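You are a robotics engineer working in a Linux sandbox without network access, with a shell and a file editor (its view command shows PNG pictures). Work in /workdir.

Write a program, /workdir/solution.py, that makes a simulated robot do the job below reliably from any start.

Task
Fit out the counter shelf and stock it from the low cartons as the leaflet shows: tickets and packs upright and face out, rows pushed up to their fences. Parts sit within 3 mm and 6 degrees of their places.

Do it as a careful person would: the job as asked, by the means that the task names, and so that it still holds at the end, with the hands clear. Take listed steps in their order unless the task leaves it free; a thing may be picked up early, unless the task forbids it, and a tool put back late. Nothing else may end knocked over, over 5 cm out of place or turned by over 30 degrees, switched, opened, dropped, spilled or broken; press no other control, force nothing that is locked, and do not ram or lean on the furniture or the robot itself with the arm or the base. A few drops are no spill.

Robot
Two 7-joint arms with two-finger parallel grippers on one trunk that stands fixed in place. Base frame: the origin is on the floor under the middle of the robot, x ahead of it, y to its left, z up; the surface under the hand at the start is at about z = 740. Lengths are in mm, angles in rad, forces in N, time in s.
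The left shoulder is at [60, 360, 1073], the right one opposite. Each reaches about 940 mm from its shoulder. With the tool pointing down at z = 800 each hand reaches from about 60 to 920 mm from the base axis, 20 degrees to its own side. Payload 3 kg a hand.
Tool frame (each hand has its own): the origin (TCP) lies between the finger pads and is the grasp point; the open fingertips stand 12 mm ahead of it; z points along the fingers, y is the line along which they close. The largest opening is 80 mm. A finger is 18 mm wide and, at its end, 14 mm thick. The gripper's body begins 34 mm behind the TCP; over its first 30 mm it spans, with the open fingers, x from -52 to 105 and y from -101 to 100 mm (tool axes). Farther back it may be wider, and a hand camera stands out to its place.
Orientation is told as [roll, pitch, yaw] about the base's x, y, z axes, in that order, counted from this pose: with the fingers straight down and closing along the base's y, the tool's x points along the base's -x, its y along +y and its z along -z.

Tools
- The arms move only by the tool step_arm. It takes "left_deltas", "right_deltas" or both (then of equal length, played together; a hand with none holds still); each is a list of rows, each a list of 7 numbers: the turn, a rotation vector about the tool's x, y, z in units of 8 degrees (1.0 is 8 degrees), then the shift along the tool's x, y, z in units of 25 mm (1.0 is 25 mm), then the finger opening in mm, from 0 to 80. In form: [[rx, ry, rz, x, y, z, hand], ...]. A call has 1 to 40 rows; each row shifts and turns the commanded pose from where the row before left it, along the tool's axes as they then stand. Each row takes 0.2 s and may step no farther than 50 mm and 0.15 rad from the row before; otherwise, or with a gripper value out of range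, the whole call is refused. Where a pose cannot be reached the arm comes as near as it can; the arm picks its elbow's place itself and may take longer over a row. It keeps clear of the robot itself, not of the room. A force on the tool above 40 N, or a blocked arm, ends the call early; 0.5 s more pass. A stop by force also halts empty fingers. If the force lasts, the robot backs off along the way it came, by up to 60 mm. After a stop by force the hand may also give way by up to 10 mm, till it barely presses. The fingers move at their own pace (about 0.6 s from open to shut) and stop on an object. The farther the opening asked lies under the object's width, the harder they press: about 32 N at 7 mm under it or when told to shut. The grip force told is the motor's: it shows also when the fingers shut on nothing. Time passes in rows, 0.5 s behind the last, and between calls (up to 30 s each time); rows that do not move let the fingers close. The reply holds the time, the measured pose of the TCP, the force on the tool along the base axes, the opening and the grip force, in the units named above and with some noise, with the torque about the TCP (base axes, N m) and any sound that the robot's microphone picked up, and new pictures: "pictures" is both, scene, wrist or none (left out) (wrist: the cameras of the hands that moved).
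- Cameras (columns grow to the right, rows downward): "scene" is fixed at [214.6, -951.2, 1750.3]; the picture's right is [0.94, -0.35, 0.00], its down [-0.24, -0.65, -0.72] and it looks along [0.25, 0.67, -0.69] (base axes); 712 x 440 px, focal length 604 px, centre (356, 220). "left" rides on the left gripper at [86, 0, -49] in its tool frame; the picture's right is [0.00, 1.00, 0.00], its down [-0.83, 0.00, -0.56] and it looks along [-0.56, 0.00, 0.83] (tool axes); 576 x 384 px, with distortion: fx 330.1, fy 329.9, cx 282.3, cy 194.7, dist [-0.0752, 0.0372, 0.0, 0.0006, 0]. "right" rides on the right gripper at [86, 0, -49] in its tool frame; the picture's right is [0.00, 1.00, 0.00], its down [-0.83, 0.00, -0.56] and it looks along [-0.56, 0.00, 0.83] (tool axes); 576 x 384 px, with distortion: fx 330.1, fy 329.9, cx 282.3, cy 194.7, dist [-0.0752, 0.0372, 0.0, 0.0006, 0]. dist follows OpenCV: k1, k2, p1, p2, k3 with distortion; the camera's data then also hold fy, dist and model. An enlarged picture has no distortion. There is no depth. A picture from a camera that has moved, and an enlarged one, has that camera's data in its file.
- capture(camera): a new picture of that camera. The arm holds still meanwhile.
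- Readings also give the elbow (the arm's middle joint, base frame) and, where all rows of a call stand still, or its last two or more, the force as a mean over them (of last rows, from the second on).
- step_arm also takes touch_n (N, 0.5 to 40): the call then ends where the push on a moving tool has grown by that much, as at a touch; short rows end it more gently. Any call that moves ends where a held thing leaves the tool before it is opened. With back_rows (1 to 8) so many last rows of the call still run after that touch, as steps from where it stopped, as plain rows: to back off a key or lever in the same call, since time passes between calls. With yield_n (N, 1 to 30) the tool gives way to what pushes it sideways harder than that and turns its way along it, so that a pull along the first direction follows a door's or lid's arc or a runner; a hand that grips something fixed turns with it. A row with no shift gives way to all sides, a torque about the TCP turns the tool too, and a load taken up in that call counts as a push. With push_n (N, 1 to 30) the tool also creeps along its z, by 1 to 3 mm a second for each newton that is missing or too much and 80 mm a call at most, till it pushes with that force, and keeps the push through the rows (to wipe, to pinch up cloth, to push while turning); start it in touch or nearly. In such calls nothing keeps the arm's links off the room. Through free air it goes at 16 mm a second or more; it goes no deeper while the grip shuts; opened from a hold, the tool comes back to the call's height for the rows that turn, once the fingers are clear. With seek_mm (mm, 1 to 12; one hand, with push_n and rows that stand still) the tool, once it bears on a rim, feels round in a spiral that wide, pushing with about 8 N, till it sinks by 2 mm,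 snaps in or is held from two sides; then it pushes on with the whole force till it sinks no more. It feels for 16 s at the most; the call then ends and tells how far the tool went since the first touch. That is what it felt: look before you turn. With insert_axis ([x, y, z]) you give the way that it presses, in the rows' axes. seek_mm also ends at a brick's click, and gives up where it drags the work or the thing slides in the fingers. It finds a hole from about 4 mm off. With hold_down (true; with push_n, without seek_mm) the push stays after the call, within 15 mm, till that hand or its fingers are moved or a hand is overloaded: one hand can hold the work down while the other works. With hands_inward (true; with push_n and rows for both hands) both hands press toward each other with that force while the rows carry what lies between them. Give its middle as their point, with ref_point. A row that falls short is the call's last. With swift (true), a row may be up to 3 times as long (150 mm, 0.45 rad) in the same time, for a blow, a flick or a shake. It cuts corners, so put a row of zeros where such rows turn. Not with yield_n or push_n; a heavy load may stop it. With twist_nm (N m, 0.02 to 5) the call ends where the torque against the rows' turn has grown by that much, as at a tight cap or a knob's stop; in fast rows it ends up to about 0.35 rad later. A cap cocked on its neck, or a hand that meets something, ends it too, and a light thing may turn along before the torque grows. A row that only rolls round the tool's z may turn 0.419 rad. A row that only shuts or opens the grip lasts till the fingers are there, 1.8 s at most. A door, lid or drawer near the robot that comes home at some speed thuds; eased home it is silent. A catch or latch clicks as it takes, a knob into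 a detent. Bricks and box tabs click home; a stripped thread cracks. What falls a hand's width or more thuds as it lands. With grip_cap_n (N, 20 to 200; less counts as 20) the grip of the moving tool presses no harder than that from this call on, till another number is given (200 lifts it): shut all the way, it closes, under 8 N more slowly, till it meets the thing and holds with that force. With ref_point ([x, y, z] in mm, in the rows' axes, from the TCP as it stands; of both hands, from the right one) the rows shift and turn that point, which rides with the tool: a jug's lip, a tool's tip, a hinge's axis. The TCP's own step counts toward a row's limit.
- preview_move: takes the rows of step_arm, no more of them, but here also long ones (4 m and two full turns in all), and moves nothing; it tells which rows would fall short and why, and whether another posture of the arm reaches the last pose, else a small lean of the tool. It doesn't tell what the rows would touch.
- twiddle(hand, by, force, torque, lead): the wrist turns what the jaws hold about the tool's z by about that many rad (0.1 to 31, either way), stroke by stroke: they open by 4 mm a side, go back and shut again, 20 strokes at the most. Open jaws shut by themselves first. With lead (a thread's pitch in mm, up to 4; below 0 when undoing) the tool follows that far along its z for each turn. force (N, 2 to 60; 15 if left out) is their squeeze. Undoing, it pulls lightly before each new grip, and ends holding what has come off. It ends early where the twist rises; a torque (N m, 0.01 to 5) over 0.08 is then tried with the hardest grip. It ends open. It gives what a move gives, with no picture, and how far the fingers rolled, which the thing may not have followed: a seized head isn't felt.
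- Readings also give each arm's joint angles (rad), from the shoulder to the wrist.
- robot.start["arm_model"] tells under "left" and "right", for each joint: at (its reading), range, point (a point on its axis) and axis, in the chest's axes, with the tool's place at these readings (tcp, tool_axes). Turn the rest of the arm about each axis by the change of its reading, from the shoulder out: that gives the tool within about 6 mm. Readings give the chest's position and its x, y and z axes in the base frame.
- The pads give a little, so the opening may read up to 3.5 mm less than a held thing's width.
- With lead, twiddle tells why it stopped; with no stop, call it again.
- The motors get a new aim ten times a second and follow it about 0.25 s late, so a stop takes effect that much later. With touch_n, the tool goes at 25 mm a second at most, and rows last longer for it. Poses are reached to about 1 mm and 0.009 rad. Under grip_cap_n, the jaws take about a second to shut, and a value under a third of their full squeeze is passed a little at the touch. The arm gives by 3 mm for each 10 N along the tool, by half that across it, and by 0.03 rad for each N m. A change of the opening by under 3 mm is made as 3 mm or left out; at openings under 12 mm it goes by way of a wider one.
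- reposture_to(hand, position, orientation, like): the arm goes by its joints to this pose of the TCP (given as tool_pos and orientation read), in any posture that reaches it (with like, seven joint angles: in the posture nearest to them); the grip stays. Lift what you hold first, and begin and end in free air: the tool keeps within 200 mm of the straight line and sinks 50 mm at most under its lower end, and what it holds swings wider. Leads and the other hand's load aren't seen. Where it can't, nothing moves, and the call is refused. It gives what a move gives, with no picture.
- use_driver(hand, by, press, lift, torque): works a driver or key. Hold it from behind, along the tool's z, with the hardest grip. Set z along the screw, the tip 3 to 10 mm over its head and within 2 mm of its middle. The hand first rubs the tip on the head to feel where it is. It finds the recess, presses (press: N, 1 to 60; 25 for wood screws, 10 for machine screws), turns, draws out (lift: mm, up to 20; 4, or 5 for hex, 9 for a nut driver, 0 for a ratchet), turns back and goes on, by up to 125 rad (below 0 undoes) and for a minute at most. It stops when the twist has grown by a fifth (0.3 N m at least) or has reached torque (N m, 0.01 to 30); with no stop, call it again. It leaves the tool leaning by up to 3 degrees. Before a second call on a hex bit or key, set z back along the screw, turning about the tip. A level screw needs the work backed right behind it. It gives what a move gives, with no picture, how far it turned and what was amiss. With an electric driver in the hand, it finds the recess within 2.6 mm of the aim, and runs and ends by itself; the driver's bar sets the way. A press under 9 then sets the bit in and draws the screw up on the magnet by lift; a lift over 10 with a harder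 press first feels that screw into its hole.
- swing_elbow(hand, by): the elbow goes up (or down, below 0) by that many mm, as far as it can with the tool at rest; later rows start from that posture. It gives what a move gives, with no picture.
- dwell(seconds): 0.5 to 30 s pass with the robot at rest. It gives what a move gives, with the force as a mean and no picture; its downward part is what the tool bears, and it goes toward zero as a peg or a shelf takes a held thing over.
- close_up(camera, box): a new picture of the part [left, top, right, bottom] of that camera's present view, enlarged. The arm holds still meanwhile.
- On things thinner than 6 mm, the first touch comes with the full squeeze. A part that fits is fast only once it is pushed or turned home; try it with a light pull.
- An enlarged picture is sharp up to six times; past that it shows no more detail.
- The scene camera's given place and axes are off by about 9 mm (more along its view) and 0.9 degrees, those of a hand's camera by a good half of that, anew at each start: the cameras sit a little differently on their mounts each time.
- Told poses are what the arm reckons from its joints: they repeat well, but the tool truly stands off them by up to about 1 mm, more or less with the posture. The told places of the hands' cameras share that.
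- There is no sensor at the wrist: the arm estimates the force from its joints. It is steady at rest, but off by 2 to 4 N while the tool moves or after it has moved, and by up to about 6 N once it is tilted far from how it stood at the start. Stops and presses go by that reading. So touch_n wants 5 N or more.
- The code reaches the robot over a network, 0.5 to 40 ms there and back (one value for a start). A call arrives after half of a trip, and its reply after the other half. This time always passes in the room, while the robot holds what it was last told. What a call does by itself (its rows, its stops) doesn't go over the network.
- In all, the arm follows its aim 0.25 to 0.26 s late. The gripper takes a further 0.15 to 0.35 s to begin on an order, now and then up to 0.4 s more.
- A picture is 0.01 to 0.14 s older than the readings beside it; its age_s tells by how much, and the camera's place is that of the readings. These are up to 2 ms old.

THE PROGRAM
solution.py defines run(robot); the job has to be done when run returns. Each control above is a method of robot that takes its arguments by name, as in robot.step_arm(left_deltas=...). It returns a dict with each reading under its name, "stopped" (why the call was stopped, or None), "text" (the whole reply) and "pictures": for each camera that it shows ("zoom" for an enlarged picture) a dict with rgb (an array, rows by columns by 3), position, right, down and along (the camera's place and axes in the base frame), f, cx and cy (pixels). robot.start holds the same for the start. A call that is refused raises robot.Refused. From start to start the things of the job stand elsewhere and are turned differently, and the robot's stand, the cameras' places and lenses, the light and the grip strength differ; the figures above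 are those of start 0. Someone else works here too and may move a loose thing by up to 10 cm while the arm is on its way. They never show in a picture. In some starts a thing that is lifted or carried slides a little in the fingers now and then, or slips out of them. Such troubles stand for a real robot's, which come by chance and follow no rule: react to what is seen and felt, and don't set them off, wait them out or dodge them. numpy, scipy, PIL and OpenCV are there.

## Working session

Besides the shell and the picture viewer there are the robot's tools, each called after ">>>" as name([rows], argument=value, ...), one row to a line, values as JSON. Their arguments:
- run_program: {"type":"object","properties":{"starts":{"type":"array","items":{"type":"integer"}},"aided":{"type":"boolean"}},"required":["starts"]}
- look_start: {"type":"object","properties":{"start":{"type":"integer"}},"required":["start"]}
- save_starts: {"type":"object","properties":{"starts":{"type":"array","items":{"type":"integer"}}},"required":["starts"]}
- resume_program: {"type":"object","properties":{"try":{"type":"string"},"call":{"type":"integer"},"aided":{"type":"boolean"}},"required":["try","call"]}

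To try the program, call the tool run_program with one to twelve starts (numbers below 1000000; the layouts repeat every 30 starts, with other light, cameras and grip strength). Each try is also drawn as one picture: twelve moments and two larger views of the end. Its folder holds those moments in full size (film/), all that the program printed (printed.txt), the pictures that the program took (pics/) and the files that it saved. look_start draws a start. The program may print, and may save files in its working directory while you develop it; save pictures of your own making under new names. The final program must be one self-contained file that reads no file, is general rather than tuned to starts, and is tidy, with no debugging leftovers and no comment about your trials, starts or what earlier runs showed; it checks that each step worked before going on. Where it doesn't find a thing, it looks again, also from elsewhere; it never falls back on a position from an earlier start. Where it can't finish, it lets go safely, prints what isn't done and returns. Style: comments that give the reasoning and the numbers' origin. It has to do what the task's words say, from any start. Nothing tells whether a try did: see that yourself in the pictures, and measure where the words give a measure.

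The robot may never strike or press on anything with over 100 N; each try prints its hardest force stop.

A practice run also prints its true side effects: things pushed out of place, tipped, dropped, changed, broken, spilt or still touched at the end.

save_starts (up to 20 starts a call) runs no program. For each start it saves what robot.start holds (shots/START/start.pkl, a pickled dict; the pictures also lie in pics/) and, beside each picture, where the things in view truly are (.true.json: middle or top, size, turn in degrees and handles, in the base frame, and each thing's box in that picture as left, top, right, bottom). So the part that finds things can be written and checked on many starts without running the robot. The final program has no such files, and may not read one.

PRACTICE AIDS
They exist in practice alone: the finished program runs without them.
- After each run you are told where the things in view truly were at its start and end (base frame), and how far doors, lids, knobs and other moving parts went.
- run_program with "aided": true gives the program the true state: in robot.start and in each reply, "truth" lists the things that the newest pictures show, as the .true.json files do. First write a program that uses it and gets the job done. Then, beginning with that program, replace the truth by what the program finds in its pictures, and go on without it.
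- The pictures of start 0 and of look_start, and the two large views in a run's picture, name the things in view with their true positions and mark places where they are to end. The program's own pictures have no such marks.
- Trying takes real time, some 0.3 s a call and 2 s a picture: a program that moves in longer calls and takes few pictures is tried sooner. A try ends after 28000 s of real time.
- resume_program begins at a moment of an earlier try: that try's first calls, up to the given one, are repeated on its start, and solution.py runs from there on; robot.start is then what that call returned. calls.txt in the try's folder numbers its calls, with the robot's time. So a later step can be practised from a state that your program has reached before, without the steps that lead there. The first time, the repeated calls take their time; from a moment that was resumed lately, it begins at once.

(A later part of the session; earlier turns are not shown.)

```bash
cd /workdir && cat src/20_shelf.py src/30_things.py
```

```text
# ---------------------------------------------------------------- the shelf
# Its frame: the origin is the middle of the deck's front edge, x runs to the back wall and y
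# to the left. The sizes are those of the shelf itself, triangulated from hand camera pictures.

BENCH_Z = 740.0
DECK_Z = 768.0
DECK_DEPTH, SHELF_HALF = 150.0, 213.0
GROOVES, GROOVE_HALF = (204.0, 56.0, -56.0, -204.0), 2.6
LANES = (130.0, 0.0, -130.0)
RAIL = (-8.2, -4.3)                       # the pale front rail; the fences go in just behind it
HOLDER_X, HOLDER_Z = -27.3, -3.0          # middle of a ticket holder's mouth
HOLDER_OUTER, HOLDER_INNER = (5.15, 43.85), (2.1, 40.8)
WALL_HEIGHT = 58.0
PLAN_MM = 2.0                             # size of a pixel in views from above


def shelf_edges():
    """Points along the shelf's sharp top edges, the way from bright to dark at each, and
    whether the wall under that edge is pale, so that it can be mistaken for the top."""
    points, normals, pale = [], [], []

    def rectangle(x0, x1, y0, y1, z, is_pale, sign=1, sides=4):
        for a, b, normal in [((x0, y0), (x0, y1), (-1, 0)), ((x1, y0), (x1, y1), (1, 0)),
                             ((x0, y0), (x1, y0), (0, -1)), ((x0, y1), (x1, y1), (0, 1))][:sides]:
            if a[0] == b[0] == DECK_DEPTH:      # in the back wall's shade
                continue
            count = max(1, int(np.hypot(*np.subtract(a, b)) / 4))
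            for point in np.linspace(a, b, count + 2)[1:-1]:
                points.append([*point, z])
                normals.append([sign * normal[0], sign * normal[1], 0])
                pale.append(is_pale)

    for left, right, lane in zip(GROOVES, GROOVES[1:], LANES):
        span = (right + GROOVE_HALF, left - GROOVE_HALF)
        rectangle(0, DECK_DEPTH, *span, 0, False)
        rectangle(*RAIL, *span, 0, True, sides=2)
        for (dx, dy), sign in ((HOLDER_OUTER, 1), (HOLDER_INNER, -1)):
            rectangle(HOLDER_X - dx, HOLDER_X + dx, lane - dy, lane + dy, HOLDER_Z, True, sign)
    return np.array(points), np.array(normals, float), np.array(pale)


EDGE_POINTS, EDGE_NORMALS, EDGE_PALE = shelf_edges()


def shelf_shade(x, y):
    """The bare shelf's rough brightness from above."""
    shade = np.where((x > -34) & (x < DECK_DEPTH + 6) & (abs(y) < SHELF_HALF), 0.25, 0.5)
    shade[(x > RAIL[1]) & (x < DECK_DEPTH + 6) & (abs(y) < GROOVES[0] + GROOVE_HALF)] = 0.05
    for left, right in zip(GROOVES, GROOVES[1:]):
        shade[(x > 0) & (x < DECK_DEPTH) & (y > right + GROOVE_HALF) & (y < left - GROOVE_HALF)] = 0.33
    shade[(x > RAIL[0]) & (x < RAIL[1]) & (abs(y) < SHELF_HALF)] = 0.75
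    for lane in LANES:
        for (dx, dy), value in ((HOLDER_OUTER, 0.75), (HOLDER_INNER, 0.15)):
            shade[(abs(x - HOLDER_X) < dx) & (abs(y - lane) < dy)] = value
    return shade.astype(np.float32)


def grid(xs, ys, z=0.0):
    x, y = np.meshgrid(xs, ys, indexing="ij")
    return np.stack([x, y, np.full(x.shape, z)], -1)


def band_pass(image):
    return cv2.GaussianBlur(image, (0, 0), 0.8) - cv2.GaussianBlur(image, (0, 0), 3)


def match_shelf(picture, guess, reach, yaws, scales):
    """Slides the shelf's pattern over the picture, laid flat at the deck's height round the
    guess. The scale is searched too, because the camera may sit off along its view.
    Returns the correlation, points of the shelf and the pixels where they are seen."""
    xs = np.arange(-90 - reach, 210 + reach, PLAN_MM)
    ys = np.arange(-260 - reach, 260 + reach, PLAN_MM)
    plan, seen = picture.sample(picture.grey, guess(grid(xs, ys)))
    seen = cv2.erode(seen.astype(np.float32), np.ones((9, 9)))
    plan = np.tanh(band_pass(plan) / 12) * seen
    fine = grid(np.arange(-90.5, 209, 1.0), np.arange(-260.5, 259, 1.0))
    best = (-1.0,)
    for yaw in yaws:
        for scale in scales:
            local = Frame.at(yaw=-yaw)(fine) / scale
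            pattern = band_pass(cv2.resize(shelf_shade(local[..., 0], local[..., 1]), None,
                                           fx=1 / PLAN_MM, fy=1 / PLAN_MM,
                                           interpolation=cv2.INTER_AREA))
            pattern /= np.linalg.norm(pattern)
            _, score, _, (j, i) = cv2.minMaxLoc(cv2.matchTemplate(plan, pattern, cv2.TM_CCORR))
            if score > best[0]:
                best = (score, i, j, yaw, scale, pattern)
    score, i, j, yaw, scale, pattern = best
    window = np.s_[i:i + pattern.shape[0], j:j + pattern.shape[1]]
    score /= np.linalg.norm(plan[window]) * np.linalg.norm(pattern * seen[window]) + 1e-9
    found = guess @ Frame.at(i * PLAN_MM - reach, j * PLAN_MM - reach, 0, yaw)
    points = grid(np.linspace(-30, 140, 6), np.linspace(-200, 200, 11)).reshape(-1, 3)
    pixels = picture.project(found(points * scale))
    keep = picture.inside(pixels)
    return score, points[keep], pixels[keep]


def edge_profiles(picture, image, points, along, outward, reach):
    """The image's slope across modelled edges, reach pixels to either side. Returns the edges'
    pixels, their outward normals in the picture, the offsets and the slopes at them."""
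    pixels = picture.project(points)
    tangent = unit(picture.project(points + 0.5 * along) - pixels)
    normal = tangent[:, ::-1] * [-1, 1]
    normal *= np.sign(np.sum((picture.project(points + 0.5 * outward) - pixels) * normal, 1))[:, None]
    offsets = np.arange(-reach - 3, reach + 3.01, 0.25)
    where = (pixels[:, None, None] + normal[:, None, None] * offsets[:, None, None]
             + tangent[:, None, None] * np.array([-1.0, 0, 1])[:, None])
    profile = map_coordinates(image, [where[..., 1], where[..., 0]], order=1, mode="nearest")
    slope = 4 * gaussian_filter1d(profile.mean(2), 3, axis=1, order=1)
    within = abs(offsets) <= reach
    return pixels, normal, offsets[within], slope[:, within]


def peaks(offsets, values):
    """Each row's highest value and its place between the samples; 0 if it lies at an end."""
    rows, top = np.arange(len(values)), values.argmax(1)
    k = np.clip(top, 1, len(offsets) - 2)
    a, b, c = values[rows, k - 1], values[rows, k], values[rows, k + 1]
    between = np.clip(0.5 * (a - c) / np.minimum(a - 2 * b + c, -1e-9), -1, 1)
    return offsets[k] + between * (offsets[1] - offsets[0]), np.where(top == k, b, 0)


def trace_shelf(picture, shelf, reach, boxes=()):
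    """Finds the shelf's edges near where they are expected: (points, pixels, normals)."""
    points, outward = shelf(EDGE_POINTS), EDGE_NORMALS @ shelf.axes.T
    pixels, normal, offsets, slope = edge_profiles(
        picture, picture.grey, points, np.cross(outward, UP), outward, reach)
    offset, strength = peaks(offsets, -slope)
    # A pale wall that shows only a few pixels wide would blur into the top and shift its edge.
    facing = np.sum((picture.eye - points) * outward, 1) > 0
    wall = abs(np.sum((picture.project(points - 8 * UP) - pixels) * normal, 1))
    good = (picture.inside(pixels, 6) & (strength > 3) & ~(EDGE_PALE & facing & (wall < 5))
            & ~hidden(picture.eye, points, [*picture.fingers(), *boxes]))
    return EDGE_POINTS[good], (pixels + normal * offset[:, None])[good], normal[good]


def tempered(misses, scale):
    """Residuals whose squares give Cauchy's loss, so that false edges count for little."""
    return np.sign(misses) * np.sqrt(np.log1p((misses / scale) ** 2))


MOUNT_SPREAD = np.array([4, 4, 9, 0.008, 0.008, 0.008])   # the stated play of a camera's mount


def fit_mount(arm, misses):
    """Fits the arm's camera mount and its shelf frame so that misses(mount, shelf, bleed)
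    vanish. Bleed is how many pixels bright faces spread into dark ones."""
    def residuals(x):
        return np.concatenate([misses(x[:6], Frame.at(*x[6:10]), x[10]), x[:6] / MOUNT_SPREAD,
                               [(x[8] - DECK_Z) / 0.5, (x[10] - 0.2) / 0.2]])

    start = [*arm.mount, *arm.shelf.origin, arm.shelf.yaw, 0.2]
    x = least_squares(residuals, start, x_scale=[*MOUNT_SPREAD, 4, 4, 4, 0.01, 1]).x
    arm.mount, arm.shelf, arm.bleed = x[:6], Frame.at(*x[6:10]), x[10]


def fit_matches(arm, matches):
    fit_mount(arm, lambda mount, shelf, _: np.concatenate(
        [(picture.project(shelf(points), mount) - pixels).ravel() / 6
         for picture, points, pixels in matches]))


def fit_edges(arm, pictures):
    """Refines mount and shelf on the edges; returns the worst picture's median miss (pixels)."""
    for reach in (5, 3, 2):
        traces = [(picture, *trace_shelf(picture, arm.shelf, reach)) for picture in pictures]

        def misses(mount, shelf, bleed):
            return [np.sum((picture.project(shelf(points), mount) - pixels) * normals, 1) + bleed
                    for picture, points, pixels, normals in traces]

        fit_mount(arm, lambda *x: 0.4 * tempered(np.concatenate(misses(*x)), 0.2 * reach))
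    return max(np.median(abs(miss)) if len(miss) > 40 else np.inf
               for miss in misses(arm.mount, arm.shelf, arm.bleed))


def shelf_in(picture, boxes):
    """The shelf's frame as one close picture shows it. This takes out what the arm's reckoning
    is off by in its present posture."""
    arm, shelf = picture.arm, picture.arm.shelf
    spread = np.array([0.8, 0.8, 0.5, 0.002])
    pivot = Frame(picture.tool.origin)

    def moved(x):
        return pivot @ Frame.at(*x) @ pivot.inverse() @ arm.shelf

    for reach in (5, 2):
        points, pixels, normals = trace_shelf(picture, shelf, reach, boxes)

        def residuals(x):
            miss = np.sum((picture.project(moved(x)(points)) - pixels) * normals, 1) + arm.bleed
            return np.concatenate([0.6 * tempered(miss, 0.25 * reach), x / spread])

        shelf = moved(least_squares(residuals, np.zeros(4), x_scale=spread).x)
    return shelf


def calibrate(arm):
    """Finds the bare shelf, and from views of it at several turns of the wrist finds how the
    hand's camera sits: an error of the mount turns with the hand, the shelf does not."""
    side = arm.side
    for x, y in ((430, 200), (520, 120), (340, 260)):
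        arm.move(hand(x, 40 + side * y, 1130, pitch=0.2))
        picture = arm.look()
        arm.shelf = Frame.at(x + 100, 40, DECK_Z)
        score, *match = match_shelf(picture, arm.shelf, 260, np.radians(np.arange(-12, 13, 1.5)),
                                    np.arange(0.955, 1.05, 0.015))
        if score > 0.35:
            break
    else:
        raise Trouble("the shelf was not found")
    matches = [(picture, *match)]
    fit_matches(arm, matches)
    for view in (hand(0, side * 150, 910, side * 1.1), hand(50, side * 100, 900),
                 hand(-10, side * 110, 910, pitch=0.45), hand(10, side * 60, 880, -side * 1.57)):
        arm.move(arm.shelf.at_height(0) @ view)
        picture = arm.look()
        score, *match = match_shelf(picture, arm.shelf, 30, np.radians([-1.5, -0.75, 0, 0.75, 1.5]),
                                    np.arange(0.955, 1.05, 0.015))
        if score > 0.25:
            matches.append((picture, *match))
            fit_matches(arm, matches)
    if len(matches) < 4 or fit_edges(arm, [match[0] for match in matches]) > 0.6:
        raise Trouble(f"the {arm.name} camera could not be calibrated on the shelf")


# ---------------------------------------------------------------- the loose things
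# A thing's frame: the origin is the middle of its top and y runs along it. Its face is toward
# -x, so that it faces out when it is turned like the shelf.

RACK_Z, CARTON_Z = 746.0, 744.0           # the floors that the things stand on at first
PATTERN_MM = 0.5
HALF_TURN = Frame.at(yaw=np.pi)


def bar(half_length, half_width, y=0.0, point=0.0):
    """The outline of a bar along y, with ends that are pointed by so much."""
    half = np.array([[-half_width, half_length], [0, half_length + point], [half_width, half_length]])
    return np.vstack([half, -half]) + [0, y]


def oval(half_length, half_width, y):
    turn = np.linspace(0, 2 * np.pi, 24, endpoint=False)
    return np.transpose([half_width * np.cos(turn), y + half_length * np.sin(turn)])


class Kind:
    """A kind of thing: its size, and the patches (colour, outline) that it shows from above."""

    def __init__(self, name, length, thickness, height, *patches, lettered=False):
        self.name, self.length, self.thickness, self.height = name, length, thickness, height
        self.is_pack, self.lettered = thickness > 10, lettered
        self.end = patches[0][1][:, 1].max()
        self.colours = [colour for colour, _ in patches]
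        self.blur = 1.6 if self.is_pack else 1.0
        half = np.ceil(np.array([thickness, length]) / 2 + 6)
        self.grid = grid(*(np.arange(-h, h + 0.1, PATTERN_MM) for h in half))
        self.kernels = np.dstack([self.kernel(outline + half) for _, outline in patches]) / len(patches)

    def kernel(self, outline):
        """Weights that answer 1 to a patch of this outline and 0 to an even ground. The ends count
        as much as the long sides, since they alone tell where a thin plate is along its slot."""
        fine = np.zeros(np.multiply(self.grid.shape[:2], 5), np.float32)
        cv2.fillPoly(fine, [np.int32(np.round(outline[:, ::-1] * 5 / PATTERN_MM + 2))], 1.0)
        mask = cv2.resize(fine, None, fx=0.2, fy=0.2, interpolation=cv2.INTER_AREA)
        bends = [gaussian_filter(mask, self.blur / PATTERN_MM, order) for order in ((2, 0), (0, 2))]
        return sum(bend / np.sum(bend * mask) for bend in bends) / 2


# The colours and outlines are as a hand camera sees them from 155 mm straight above. Rounded
# things look a little smaller from there than they are.
WHITE = (225, 225, 230)
DIVIDER = Kind("divider", 149, 4, 56, ((88, 100, 165), bar(69.3, 2)))
LONG_FENCE = Kind("long fence", 142, 3, 43, (WHITE, bar(71, 1.5)))
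SHORT_FENCE = Kind("short fence", 106, 3, 43, (WHITE, bar(53, 1.5)))
BLUE_TICKET = Kind("blue ticket", 80, 3, 51, ((84, 113, 180), bar(40, 1.5)))
YELLOW_TICKET = Kind("yellow ticket", 80, 3, 51, ((238, 214, 108), bar(40, 1.5)))
PURPLE_TICKET = Kind("purple ticket", 80, 3, 51, ((128, 103, 172), bar(40, 1.5)))
TRAVEL = Kind("travel pack", 130, 36, 64, ((37, 47, 147), bar(40, 14.5, point=18)),
              ((175, 192, 225), oval(9, 6, 29.2)))
POCKET = Kind("pocket pack", 100, 34, 66, ((39, 42, 106), bar(27, 14, point=15)),
              ((212, 195, 95), oval(7.5, 6.5, 24.3)), ((228, 228, 220), oval(8, 7, 0)),
              ((165, 190, 230), oval(7.5, 6.5, -23.8)))
LAVENDER = Kind("lavender pack", 136, 30, 86, ((150, 120, 215), bar(45, 12, point=13)),
                ((220, 210, 240), bar(19.3, 2.8, -19.8)), lettered=True)
PACKS = (TRAVEL, POCKET, LAVENDER)


def likeness(rgb, colour):
    """From 0 to 1. Hue counts for more than brightness, which changes with the light."""
    off = np.log(rgb + 8) - np.log(np.float32(colour) + 8)
    brighter = off.mean(-1)
    hue = np.sum((off - brighter[..., None]) ** 2, -1)
    return 1 / (1 + hue / 0.3 ** 2 + (np.minimum(brighter, 0) / 0.9) ** 2
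                + (np.maximum(brighter, 0) / 1.6) ** 2) ** 2


def lettering(picture, frame):
    """How much the brightness varies along the right half of a top. Letters make it vary; a
    streak of glare, which is just as white, does not."""
    band = picture.sample(picture.grey, frame(grid(np.arange(-2, 2.1), np.arange(-38, -2, 0.5))))[0]
    return np.mean(abs(gaussian_filter1d(band.mean(0), 1, order=1)))


def ends_show(picture, kind, frame):
    """Whether the colour changes at both ends of a plate, which tells it from a longer one."""
    ys = kind.end * np.array([1, 1, -1, -1]) + [-2, 2, 2, -2]
    shades = np.log(picture.sample(picture.rgb, frame(grid([-0.5, 0, 0.5], ys)))[0].mean(0) + 8)
    return np.linalg.norm(shades[::2] - shades[1::2], axis=1).min() > 0.2


def sightings(picture, kind, guess, reach, turn, count=1):
    """The best matches (score, frame) of a kind's top in a picture taken from above, within
    reach (along x and y) and turn of the guess, and at its height."""
    maps = np.dstack([likeness(picture.rgb, colour) for colour in kind.colours])
    mm = kind.blur
    half = int(kind.length / 2 / mm) + 8
    xs, ys = (mm * np.arange(-int(r / mm) - half, int(r / mm) + half + 1) for r in reach)
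    plan = picture.sample(maps, guess(grid(xs, ys)))[0]
    yaws = np.linspace(-turn, turn, 2 * int(turn * kind.length / (4 * mm)) + 3)
    if kind.is_pack:
        yaws = np.concatenate([yaws, yaws + np.pi])
    square = grid(*[mm * np.arange(-half, half + 1)] * 2)
    scores = []
    for yaw in yaws:
        where = np.float32((Frame.at(yaw=-yaw)(square) - kind.grid[0, 0]) / PATTERN_MM)
        turned = cv2.remap(kind.kernels, where[..., 1], where[..., 0], cv2.INTER_LINEAR)
        scores.append(cv2.matchTemplate(plan, turned, cv2.TM_CCORR))
    best, which = np.max(scores, 0), np.argmax(scores, 0)

    def refined(start):
        def placed(x):
            return start @ Frame.at(x[0], x[1], 0, x[2] / 50)

        fit = minimize(lambda x: -np.vdot(picture.sample(maps, placed(x)(kind.grid))[0], kind.kernels),
                       np.zeros(3), method="Nelder-Mead",
                       options=dict(initial_simplex=0.7 * np.eye(4, 3), xatol=0.03, fatol=1))
        return -fit.fun, placed(fit.x)

    found = []
    for _ in range(count):
        i, j = np.unravel_index(best.argmax(), best.shape)
        score, frame = refined(guess @ Frame.at(xs[i + half], ys[j + half], 0, yaws[which[i, j]]))
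        if kind.lettered and lettering(picture, frame @ HALF_TURN) > lettering(picture, frame):
            score, frame = refined(frame @ HALF_TURN)
        found.append((score, frame))
        di, dj = int((kind.thickness / 2 + 14) / mm), int(0.6 * kind.length / mm)
        best[max(i - di, 0):i + di, max(j - dj, 0):j + dj] = -1
    return sorted(found, key=lambda sighting: -sighting[0])


def genuine(picture, kind, score, frame):
    """Whether a sighting is of this kind, and not of one that looks somewhat like it."""
    if not kind.is_pack:
        return score > 0.28 and ends_show(picture, kind, frame)
    return score > 0.18 and all(
        score > sightings(picture, other, frame.shifted(UP * (other.height - kind.height)),
                          (12, 16), 0.1)[0][0]
        for other in PACKS if other is not kind)
```

```bash
cd /workdir && cat src/40_job.py dev/debug.py
```

```text
# ---------------------------------------------------------------- the job

SEAT_DEPTH = 12.0          # every slot's floor lies this far under the deck
FINGER_GAP = 16.5          # a finger's thickness, and room to open a little
VIEW_HEIGHT = 155.0        # the longest thing just fills a picture from here


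def grip_on(arm, kind):
    """The tool's pose in the frame of a thing that it holds, with the camera to the arm's own side.
    A pack is taken high, so that the gripper's body clears the taller packs beside it; a long
    plate is taken off its middle, so that the camera sees its end."""
    if kind.is_pack:
        return hand(0, 0, -12 if kind is LAVENDER else -9, -arm.side * np.pi / 2)
    return hand(0, arm.side * max(0, kind.length / 2 - 60), -14, -arm.side * np.pi / 2)


def box_of(kind, frame):
    return (frame @ Frame([0, 0, -kind.height / 2]),
            np.array([kind.thickness, kind.length, kind.height]) / 2 + 2)


class Job:
    def __init__(self, robot):
        self.arms = [Arm(robot, "left"), Arm(robot, "right")]
        self.shelf = Frame.at(500, 40, DECK_Z)
        self.parked = set()
        self.known = {}
        self.placed = []

    def park(self, arm):
        if arm not in self.parked:
            y = self.shelf.origin[1] + arm.side * 470
            arm.move(*arm.way_to(hand(420, y, 1050, -arm.side * 0.8), 950))
            arm.take_posture(ELBOW_UP)
            self.parked.add(arm)

    def use(self, arm):
        for other in self.arms:
            if other is not arm:
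                self.park(other)
        self.parked.discard(arm)
        return arm

    def nearest(self, *places):
        return min(self.arms, key=lambda arm: max(REACH if stretch < NEAR else stretch
                                                  for stretch in map(arm.stretch, places)))

    def survey(self, kind, shift):
        found = []
        for x, y in ((40, 370), (40, -350)) if kind.is_pack else ((-135, 0),):
            middle = self.shelf @ Frame([x + shift[0], y + shift[1], 0])
            arm = self.use(self.nearest(middle))
            if kind.is_pack:
                picture = arm.look_down(middle.at_height(1150).origin)
                found += [seen for seen in sightings(picture, kind, middle.at_height(CARTON_Z + kind.height), (290, 130), 0.45, 4)
                          if genuine(picture, kind, *seen)]
            else:
                picture = arm.look_down(middle.at_height(1100).origin, arm.side * np.pi / 2)
                found += sightings(picture, kind, middle.at_height(RACK_Z + kind.height), (110, 230), 0.15, 5)
        best = max([score for score, _ in found], default=1)
        return [frame for score, frame in found if (kind.is_pack or score > 0.55 * best) and not self.on_shelf(frame)]

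    def on_shelf(self, frame):
        x, y, _ = self.shelf.inverse()(frame.origin)
        return x > -40 and abs(y) < SHELF_HALF

    def inspect(self, arm, kind, frame, reach=(22, 40)):
        for _ in range(4):
            picture = arm.look_down(frame.origin + VIEW_HEIGHT * UP, wrap(frame.yaw, np.pi))
            score, seen = sightings(picture, kind, frame, reach, 0.15)[0]
            log('see', kind.name, arm.robot.n, round(score, 2), seen.origin, round(np.degrees(seen.yaw), 1), true_of(arm, kind, seen))
            off, frame = abs((frame.inverse() @ seen).origin), seen
            if off[0] < kind.thickness / 6 + 2 and off[1] < 8:
                break
        return frame if genuine(picture, kind, score, frame) and (score > 0.35 or self.on_shelf(frame)) else None

    def find(self, kind, seat):
        goal = self.shelf @ seat
        known = self.known.setdefault(kind, [])
        for shift in (None, (0, 0), (-70, 50), (70, -50)):
            if shift:
                known += self.survey(kind, shift)
            if kind.is_pack:
                known.sort(key=lambda frame: (-self.nearest(frame).stretch(goal), frame.origin[0]))
            elif kind in (DIVIDER, LONG_FENCE):
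                known.sort(key=lambda frame: abs(frame.origin[1] - goal.origin[1]))
            while known:
                frame = known.pop(0)
                arm = self.use(self.nearest(frame) if kind.is_pack else self.nearest(frame, goal))
                frame = self.inspect(arm, kind, frame)
                if frame:
                    return arm, frame
        raise Trouble("it was not found")

    def take(self, arm, kind, frame):
        grasp = frame @ grip_on(arm, kind)
        arm.opening = kind.thickness + (12 if kind.is_pack else 9)
        if arm.stretch(grasp) < NEAR:
            arm.move(*arm.way_to(grasp.shifted([80, 0, 0]).at_height(980)))
            arm.take_posture(ELBOW_OUT)
            arm.move(grasp.at_height(950))
        arm.move(grasp.at_height(frame.origin[2] + 55), grasp.at_height(frame.origin[2] + 18))
        if arm.feel(grasp, touch_n=8) and arm.pose.origin[2] > grasp.origin[2] + 2:
            raise Trouble("the fingers met something")
        arm.grip(0, grip_cap_n=20 if kind.is_pack else 200)
        if abs(arm.width - kind.thickness) > 2:
            raise Trouble("the fingers did not close on it")
        arm.look(); held(arm, kind, 'gripped')
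        arm.move(arm.pose.shifted(15 * UP), pace=5); held(arm, kind, 'lifted')

    def carry(self, arm, kind, seat, above):
        """Carries what is held to above its seat; returns the tool's pose for the seat."""
        goal = arm.shelf @ seat.shifted(above) @ grip_on(arm, kind)
        arm.move(*arm.way_to(goal, (862 if kind.is_pack else 830) + kind.height))
        picture = arm.look(); held(arm, kind, 'carried')
        boxes = [box_of(k, arm.shelf @ place) for k, place in self.placed + [(kind, seat.shifted(above))]]
        shelf = arm.shelf if kind.is_pack else shelf_in(picture, boxes)
        log('local', shelf(seat.origin) - arm.shelf(seat.origin))
        return shelf @ seat @ grip_on(arm, kind)

    def let_go(self, arm, kind):
        arm.grip(max(12, kind.thickness + 3))
        arm.move(arm.pose.shifted(45 * UP), pace=12)

    def fit(self, kind, x, y, mouth=0.0):
        seat = Frame([x, y, kind.height - SEAT_DEPTH])
        arm, frame = self.find(kind, seat)
        if kind is DIVIDER:
            seat = seat @ Frame.at(yaw=arm.side * np.pi / 2)
        self.take(arm, kind, frame)
        depth = SEAT_DEPTH + mouth
        back = np.array([-6.0 if kind is DIVIDER else 0, 0, 0])
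        goal = self.carry(arm, kind, seat, back + (depth + 10) * UP)
        arm.move(goal.shifted(back / 2 + (depth + 4) * UP))
        arm.move(goal.shifted((depth + 3) * UP))
        arm.feel(goal.shifted(-4 * UP), pace=2, touch_n=6)
        log('touch', arm.pose.origin - goal.origin)
        if arm.pose.origin[2] > goal.origin[2] + 3:
            arm.step([[0.0] * 6] * 3, push_n=8, seek_mm=3)
            log('SEEK', arm.pose.origin - goal.origin)
        self.let_go(arm, kind)
        self.placed.append((kind, seat))
        seen = self.inspect(arm, kind, arm.shelf @ seat, (6, 6))
        log('placed', seen and ((arm.shelf @ seat).inverse() @ seen).origin)

    def stand(self, arm, kind, seat):
        goal = self.carry(arm, kind, seat, np.array([2, 0, 50]))
        arm.move(goal.shifted(30 * UP), goal.shifted(10 * UP), pace=12)
        arm.feel(goal.shifted(-4 * UP), pace=2, touch_n=5)
        log('touch', arm.pose.origin - goal.origin)
        self.let_go(arm, kind)

    def push(self, kind, seat, gap):
        back, y = seat.origin[0] + kind.thickness / 2, seat.origin[1]
        arm = self.use(self.nearest(self.shelf @ seat))

        def tips(x, z):
            return arm.shelf @ hand(x, y, z, 0, 0.14) @ Frame([-9, 0, -12])

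        low = kind.height - 43
        arm.opening = 0.4 * kind.length
        if back + gap + 26 > DECK_DEPTH:
            arm.move(*arm.way_to(tips(back + gap + 4, WALL_HEIGHT + 5)))
            arm.move(tips(DECK_DEPTH - 24, WALL_HEIGHT + 5), pace=4)
            arm.feel(tips(DECK_DEPTH - 24, low), touch_n=8)
        else:
            arm.move(*arm.way_to(tips(back + gap + 4, low)))
        arm.feel(tips(back + 0.3, low), pace=3, touch_n=8)
        log('pushed', arm.pose.origin - tips(back, low).origin); arm.look(); lane(arm, kind)
        arm.move(tips(back + 3, low), tips(back + 8, kind.height + 15), pace=12)
        return arm

    def stock(self, kind, y, index):
        seat = Frame([(index + 0.5) * kind.thickness, y, kind.height])
        gap = FINGER_GAP if index else 0.3
        spot = seat.shifted([gap, 0, 0])
        arm, frame = self.find(kind, seat)
        self.take(arm, kind, frame)
        if arm.stretch(self.shelf @ spot) > REACH and kind is TRAVEL:
            relay = Frame([kind.thickness / 2 + 8, LANES[2], kind.height])
            self.stand(arm, kind, relay)
            arm = self.use(self.nearest(self.shelf @ spot))
            self.take(arm, kind, self.inspect(arm, kind, arm.shelf @ relay))
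        self.stand(arm, kind, spot)
        seen = self.inspect(arm, kind, arm.shelf @ spot, (8, 10)); lane(arm, kind)
        log('stood', seen and ((arm.shelf @ spot).inverse() @ seen).origin)
        if index:
            arm = self.push(kind, seat, gap)
            seen = self.inspect(arm, kind, arm.shelf @ seat, (8, 10)); lane(arm, kind)
            log('placed', seen and ((arm.shelf @ seat).inverse() @ seen).origin)
        self.placed.append((kind, seat))

    def steps(self):
        yield from ((self.fit, DIVIDER, 75.0, y) for y in GROOVES)
        for kind, y in zip((LONG_FENCE, SHORT_FENCE, LONG_FENCE), LANES):
            yield self.fit, kind, -2.1, y
        for kind, y in zip((BLUE_TICKET, YELLOW_TICKET, PURPLE_TICKET), LANES):
            yield self.fit, kind, HOLDER_X, y, HOLDER_Z
        for kind, y, count in zip(PACKS, LANES, (3, 3, 4)):
            yield from ((self.stock, kind, y, index) for index in range(count))

    def run(self):
        for arm in self.arms:
            calibrate(self.use(arm))
            self.shelf = arm.shelf
        for step, kind, *where in self.steps():
            log('=====', kind.name, where)
            try:
                step(kind, *where)
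            except Trouble as trouble:
                print(kind.name, where, trouble); log('TROUBLE', trouble)
                for arm in self.arms:
                    if arm not in self.parked:
                        if arm.opening == 0 and arm.width > 1:
                            arm.feel(arm.pose.at_height(790), touch_n=6)
                            self.let_go(arm, kind)
                        at = arm.pose.origin
                        arm.look_down(arm.pose.at_height(1050).origin)
                        log('AFTER', arm.robot.n, at, [(t['centre'], t['yaw'], t['tilt'], t['foot_top_z']) for t in arm.robot.truth or [] if t['name'][:4] == _NAMES.get(kind.name, kind.name)[:4]])
        self.use(None)


def run(robot):
    Job(robot).run()

# ---- development wrapper (not part of the final program)
import pickle as _pk, time as _tm
np.set_printoptions(precision=2, suppress=True, linewidth=200)
_LOG = []
def log(*a):
    if not _LOG: _LOG.append(open('log.txt', 'w'))
    print(*a, file=_LOG[0], flush=True)
class Spy:
    def __init__(s, robot):
        s.r = robot; s.start = robot.start; s.Refused = robot.Refused; s.n = 0; s.truth = robot.start.get('truth')
    def __getattr__(s, name):
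        f = getattr(s.r, name)
        def g(**k):
            r = f(**k); s.n += 1
            if r.get('truth'): s.truth = r['truth']
            if name == 'step_arm':
                for h in ('left', 'right'):
                    if h + '_deltas' in k:
                        o = {a: b for a, b in k.items() if 'deltas' not in a}
                        extra = [l for l in r['text'].split('\n') if not l.startswith(('left_', 'right_', 'chest', 'clock', 'left joints', 'right joints', 'head', 'stops so'))]
                        log(f"   #{s.n} t{r['clock']} {h[0]} n{len(k[h+'_deltas'])} {r[h+'_tool_pos']} {r[h+'_orientation']} F{r[h+'_contact_force']} w{r[h+'_grip_width']}/{k[h+'_deltas'][-1][6]:.0f} g{r[h+'_grip_force']}", o or '', ' '.join(extra)[:230])
            else: log(f"   #{s.n} {name}", r.get(k.get('hand','')+'_joint angles'))
            return r
        return g
_look = Arm.look
def _look2(self):
    p = _look(self); keep(p); return p
def keep(p, data=None):
    a = p.arm
    data = dict(data or a.reply['pictures'][a.name]); data['rgb'] = cv2.imencode('.png', np.asarray(data['rgb'], np.uint8))[1]
    _pk.dump(dict(pic=data, arm=a.name, mount=a.mount, bleed=getattr(a, 'bleed', 0.2), shelf=a.shelf and (a.shelf.origin, a.shelf.axes), truth=a.robot.truth,
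                  read={k: v for k, v in a.reply.items() if k not in ('pictures', 'text', 'truth')}), open(f'p{a.robot.n:03d}.pkl', 'wb'))
Arm.look = _look2

_NAMES={'divider':'lane','long fence':'long','short fence':'short'}
def _true(arm, kind, near):
    nm=_NAMES.get(kind.name,kind.name.split()[0])
    T=[t for t in (arm.robot.truth or []) if t['name'].startswith(nm) and np.linalg.norm(t['centre']-near)<60]
    return min(T,key=lambda t:np.linalg.norm(t['centre']-near)) if T else None
def true_of(arm, kind, frame):
    c=frame([0,0,-kind.height/2]); t=_true(arm,kind,c)
    return t and f"err {c-t['centre']} yaw {t['yaw']+90} tilt {t['tilt']}"
def held(arm, kind, tag):
    f=arm.pose@grip_on(arm,kind).inverse()@Frame([0,0,-kind.height/2]); t=_true(arm,kind,f.origin)
    log('HELD',tag,arm.robot.n,kind.name,t and f"{f.inverse()(t['centre'])} tilt {t['tilt']}")
def lane(arm, kind):
    log('LANE',[(x['name'][:3],arm.shelf.inverse()(x['centre']).round(1).tolist(),x['yaw'],x['tilt']) for x in arm.robot.truth or [] if x['name'][:4]==kind.name[:4] and abs(x['centre'][1]-arm.shelf.origin[1])<200])
_run=run
def run(robot): _run(Spy(robot))
```

```bash
cd /workdir && ls runs | tail -30; cat dev/calls.sh dev/mo.py dev/load.py; grep -v '^   #' runs/017_start31/log.txt | sed -n '/===== travel/,$p' | cut -c1-260
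```

```text
002_start1
004_start0
005_start0
006_start4
007_start11
007_start16
007_start20
008_start4
009_start4
010_start4
011_start4
012_start4
013_start4
014_start0
014_start1
014_start11
014_start16
014_start2
014_start20
014_start3
014_start5
015_start16
016_start16
017_start11
017_start20
017_start31
017_start48
017_start62
017_start65
#!/bin/sh
# calls.sh RUN from to
awk -v a=$2 -v b=$3 '/^   #/{n=substr($1,2)+0} n>=a&&n<=b' /workdir/runs/$1/log.txt | sed "s/{'pictures': 'wrist'}/PIC/; s/, /,/g; s/^ *//" | cut -c1-${4:-230}
import sys,glob,cv2,pickle,numpy as np
d=sys.argv[1]; cols=int(sys.argv[2]); ims=[]
for n in sys.argv[3:]:
    if '/' in n: d=n; continue
    im=cv2.imdecode(pickle.load(open(f'{d}/p{int(n):03d}.pkl','rb'))['pic']['rgb'],1); im=cv2.resize(im[::-1,::-1,::-1],(576,384)).copy(); cv2.putText(im,n,(5,375),0,.7,(0,255,255),2); ims.append(im)
while len(ims)%cols: ims.append(0*ims[0])
cv2.imwrite('view/a.jpg',np.vstack([np.hstack(ims[i:i+cols]) for i in range(0,len(ims),cols)]),[1,92])
import pickle,glob,sys,types
import numpy as np,cv2
np.set_printoptions(precision=2,suppress=True,linewidth=200)
for f in sorted(glob.glob('/workdir/src/*.py')): exec(compile(open(f).read(),f,'exec'))
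def load(d,n):
    k=pickle.load(open(f'{d}/p{int(n):03d}.pkl','rb')); data=dict(k['pic']); data['rgb']=cv2.imdecode(data['rgb'],1)
    a=types.SimpleNamespace(name=k['arm'],side=1 if k['arm']=='left' else -1,mount=k['mount'],bleed=k['bleed'],shelf=k['shelf'] and Frame(*k['shelf']),width=k['read'][k['arm']+'_grip_width'],white=k.get('white',np.ones(3)))
    p=Picture(data,a); p.k=k; return p
def index(d): return pickle.load(open(d+'/index.pk','rb'))
def sheet(ims,cols,name='view/a.jpg'):
    h=max(i.shape[0] for i in ims); w=max(i.shape[1] for i in ims)
    ims=[np.pad(np.clip(i if i.ndim==3 else np.dstack([i]*3),0,255).astype(np.uint8),((0,h-i.shape[0]+2),(0,w-i.shape[1]+2),(0,0))) for i in ims]
    while len(ims)%cols: ims.append(0*ims[0])
    cv2.imwrite(name,np.vstack([np.hstack(ims[i:i+cols]) for i in range(0,len(ims),cols)])[...,::-1],[1,92])
===== travel pack [130.0, 0]
see travel pack 218 0.68 [ 513.07 -371.14  808.  ] -3.5 err [0.07 0.86 0.  ] yaw -5.0 tilt 0
TROUBLE the fingers met something
AFTER 222 [ 512.97 -370.06  802.4 ] [([545.0, 300.0, 776.0], -99.0, 0, [744.0, 808.0]), ([513.0, -372.0, 776.0], -95.0, 0, [744.0, 808.0])]
===== travel pack [130.0, 1]
see travel pack 224 0.67 [ 700.06 -390.69  808.  ] -7.0 None
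HELD gripped 228 travel pack None
HELD lifted 229 travel pack None
HELD carried 231 travel pack None
local [0. 0. 0.]
touch [ 0.47 -0.19 -1.21]
see travel pack 237 0.59 [637.16  80.98 831.91] 0.7 None
LANE []
stood [-0.19  0.28  0.  ]
pushed [ 0.37 -0.02 -0.33]
LANE []
see travel pack 245 0.58 [620.43  79.88 832.1 ] 0.2 None
LANE []
placed [0.12 0.06 0.  ]
===== travel pack [130.0, 2]
see travel pack 247 0.58 [544.37 301.17 808.  ] -8.3 err [-0.63  1.17  0.  ] yaw -9.0 tilt 0
HELD gripped 251 travel pack [ 0.69 -0.4   0.28] tilt 0
HELD lifted 252 travel pack [0.87 0.43 0.68] tilt 0
HELD carried 254 travel pack [ 0.33 -0.17  0.39] tilt 0
local [0. 0. 0.]
touch [ 0.07 -0.19 -0.39]
see travel pack 260 0.58 [672.06  80.33 832.1 ] -0.2 err [-0.94  0.33  0.1 ] yaw 0.0 tilt 0
LANE [('tra', [106.7, 130.0, 31.9], -90.0, 0)]
stood [-0.75  0.37  0.  ]
pushed [ 0.76  0.7  -1.09]
LANE [('tra', [91.7, 130.1, 31.9], -90.0, 0)]
see travel pack 268 0.57 [656.85  80.64 832.1 ] 0.0 err [-1.15  0.64  0.1 ] yaw 0.0 tilt 0
LANE [('tra', [91.7, 130.1, 31.9], -90.0, 0)]
placed [0.54 0.72 0.  ]
===== pocket pack [0.0, 0]
see pocket pack 278 0.55 [481.91 310.72 810.  ] -11.4 err [-1.09 -0.28  0.  ] yaw -12.0 tilt 0
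HELD gripped 282 pocket pack [ 0.89  0.17 -0.58] tilt 0
HELD lifted 283 pocket pack [ 1.1   0.11 -0.98] tilt 0
HELD carried 285 pocket pack [ 0.98  0.25 -0.77] tilt 0
local [0. 0. 0.]
touch [0.13 0.34 0.46]
see pocket pack 291 0.53 [584.12 -50.17 834.1 ] -0.0 err [-0.88 -0.17  0.1 ] yaw 0.0 tilt 0
LANE [('poc', [18.3, 0.3, 32.9], -90.0, 0)]
stood [0.16 0.1  0.  ]
===== pocket pack [0.0, 1]
see pocket pack 293 0.54 [667.91 278.94 810.  ] -7.7 err [-1.09 -0.06  0.  ] yaw -8.0 tilt 0
HELD gripped 297 pocket pack [1.19 0.22 0.03] tilt 0
HELD lifted 298 pocket pack [1.63 0.73 0.03] tilt 0
HELD carried 300 pocket pack [ 0.34 -0.3   0.64] tilt 0
local [0. 0. 0.]
touch [ 0.21 -0.12 -0.64]
see pocket pack 306 0.52 [634.45 -50.44 834.1 ] 0.3 err [-0.55 -0.44  0.1 ] yaw 0.0 tilt 0
LANE [('poc', [17.3, 0.3, 32.9], -90.0, 0), ('poc', [68.3, 0.1, 32.9], -90.0, 0)]
stood [ 0.29 -0.3   0.  ]
pushed [ 0.07 -0.05 -0.82]
LANE [('poc', [17.1, -0.7, 33.1], -90.0, 0), ('poc', [52.1, -1.7, 33.1], -90.0, 0)]
see pocket pack 314 0.54 [617.75 -49.47 833.91] -0.3 err [-1.25  1.53 -0.09] yaw 0.0 tilt 0
LANE [('poc', [17.1, -0.7, 33.1], -90.0, 0), ('poc', [52.1, -1.7, 33.1], -90.0, 0)]
placed [-0.1  -0.18  0.  ]
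===== pocket pack [0.0, 2]
see pocket pack 316 0.24 [ 512.66 -365.06  810.  ] 174.9 None
see pocket pack 318 0.24 [ 512.67 -365.62  810.  ] 174.8 None
see pocket pack 320 0.57 [ 637.36 -384.11  810.  ] 175.4 None
HELD gripped 324 pocket pack None
HELD lifted 325 pocket pack None
HELD carried 327 pocket pack None
local [0. 0. 0.]
touch [ 0.42 -0.21 -0.9 ]
see pocket pack 333 0.53 [668.67 -49.08 833.91] -0.4 err [51.67  0.92 -0.09] yaw 0.0 tilt 0
LANE [('poc', [16.1, -0.7, 33.1], -90.0, 0), ('poc', [50.1, -0.7, 33.1], -90.0, 0)]
stood [0.31 0.22 0.  ]
pushed [-0.56 -0.43 -0.16]
LANE [('poc', [16.1, -0.7, 33.1], -90.0, 0), ('poc', [50.1, -0.7, 33.1], -90.0, 0)]
see pocket pack 339 0.53 [651.08 -48.86 833.91] -0.5 err [34.08  1.14 -0.09] yaw 0.0 tilt 0
LANE [('poc', [16.1, -0.7, 33.1], -90.0, 0), ('poc', [50.1, -0.7, 33.1], -90.0, 0)]
placed [-0.78  0.44  0.  ]
===== lavender pack [-130.0, 0]
see lavender pack 351 0.58 [419.9  321.27 830.  ] -8.2 err [-1.1  -0.73  0.  ] yaw -8.0 tilt 0
HELD gripped 355 lavender pack [ 1.23  1.33 -0.36] tilt 0
HELD lifted 356 lavender pack [ 0.63  1.04 -0.16] tilt 0
HELD carried 358 lavender pack [ 0.95  0.69 -0.3 ] tilt 0
local [0. 0. 0.]
touch [ 0.48 -0.13 -0.1 ]
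see lavender pack 364 0.46 [ 582.74 -180.22  854.1 ] 0.4 err [-1.26 -0.22  0.1 ] yaw 0.0 tilt 0
LANE [('lav', [17.0, -129.7, 42.9], -90.0, 0)]
stood [0.43 0.07 0.  ]
===== lavender pack [-130.0, 1]
see lavender pack 366 0.58 [606.26 289.66 830.  ] 169.4 err [-0.74 -0.34  0.  ] yaw 169.0 tilt 0
HELD gripped 370 lavender pack [-0.51 -0.48  0.56] tilt 0
HELD lifted 371 lavender pack [-0.6  -0.5   0.76] tilt 0
HELD carried 373 lavender pack [ 0.5  -0.06  0.86] tilt 0
local [0. 0. 0.]
touch [-0.11  0.19 -0.86]
see lavender pack 379 0.47 [ 628.1  -179.95  854.1 ] -0.1 err [-0.9   0.05  0.1 ] yaw 0.0 tilt 0
LANE [('lav', [17.0, -129.7, 42.9], -90.0, 0), ('lav', [62.0, -129.8, 42.9], -90.0, 0)]
stood [-0.41  0.21  0.  ]
pushed [ 0.51  0.4  -0.3 ]
LANE [('lav', [9.1, -130.7, 44.1], -90.0, 11), ('lav', [45.1, -130.7, 44.1], -90.0, 18)]
see lavender pack 387 0.31 [ 598.82 -178.44  853.91] 0.2 err [-13.18   1.56  -1.09] yaw 0.0 tilt 18
see lavender pack 389 0.35 [ 599.21 -178.35  853.91] -1.0 err [-12.79   1.65  -1.09] yaw 0.0 tilt 18
LANE [('lav', [9.1, -130.7, 44.1], -90.0, 11), ('lav', [45.1, -130.7, 44.1], -90.0, 18)]
placed [-12.64   0.94   0.  ]
===== lavender pack [-130.0, 2]
see lavender pack 391 0.55 [ 574.83 -377.75  830.  ] -8.3 err [-1.17  1.25  0.  ] yaw -8.0 tilt 0
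HELD gripped 395 lavender pack [ 0.92 -1.56 -1.  ] tilt 0
HELD lifted 396 lavender pack [ 1.24 -1.   -1.1 ] tilt 0
HELD carried 398 lavender pack [ 0.53 -1.09 -0.89] tilt 0
local [0. 0. 0.]
touch [0.4  0.21 1.08]
see lavender pack 404 0.55 [ 658.31 -179.65  853.91] -0.1 err [-1.69  1.35 -0.09] yaw 0.0 tilt 0
LANE [('lav', [9.1, -130.7, 44.1], -90.0, 11), ('lav', [45.1, -130.7, 44.1], -90.0, 18), ('lav', [93.1, -131.7, 43.1], -90.0, 0)]
stood [-0.05 -0.36  0.  ]
pushed [-0.23 -0.07 -0.99]
LANE [('lav', [8.1, -130.7, 43.1], -90.0, 24), ('lav', [41.1, -129.7, 43.1], -90.0, 24), ('lav', [73.1, -131.7, 43.1], -90.0, 24)]
see lavender pack 410 0.14 [ 635.46 -179.72  853.91] 171.4 err [-4.54  1.28 -0.09] yaw 0.0 tilt 24
LANE [('lav', [8.1, -130.7, 43.1], -90.0, 24), ('lav', [41.1, -129.7, 43.1], -90.0, 24), ('lav', [73.1, -131.7, 43.1], -90.0, 24)]
placed None
===== lavender pack [-130.0, 3]
see lavender pack 412 0.54 [ 762.65 -397.51  830.  ] -4.4 None
HELD gripped 416 lavender pack None
HELD lifted 417 lavender pack None
HELD carried 419 lavender pack None
local [0. 0. 0.]
touch [ 0.16  0.09 -0.39]
see lavender pack 425 0.56 [ 688.26 -178.96  853.91] -0.4 err [48.26  2.04 -0.09] yaw 0.0 tilt 24
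LANE [('lav', [8.1, -130.7, 43.1], -90.0, 24), ('lav', [41.1, -129.7, 43.1], -90.0, 24), ('lav', [73.1, -131.7, 43.1], -90.0, 24)]
stood [-0.1   0.33  0.  ]
pushed [ 1.46 -0.48  2.11]
LANE [('lav', [8.1, -130.7, 43.1], -90.0, 24), ('lav', [41.1, -129.7, 43.1], -90.0, 24), ('lav', [73.1, -131.7, 43.1], -90.0, 24)]
see lavender pack 433 0.22 [ 661.71 -179.91  853.91] -179.5 err [21.71  1.09 -0.09] yaw 0.0 tilt 24
see lavender pack 435 0.28 [ 656.88 -178.48  853.91] 0.2 err [16.88  2.52 -0.09] yaw 0.0 tilt 24
LANE [('lav', [8.1, -130.7, 43.1], -90.0, 24), ('lav', [41.1, -129.7, 43.1], -90.0, 24), ('lav', [73.1, -131.7, 43.1], -90.0, 24)]
placed [-14.98   0.81   0.  ]
```

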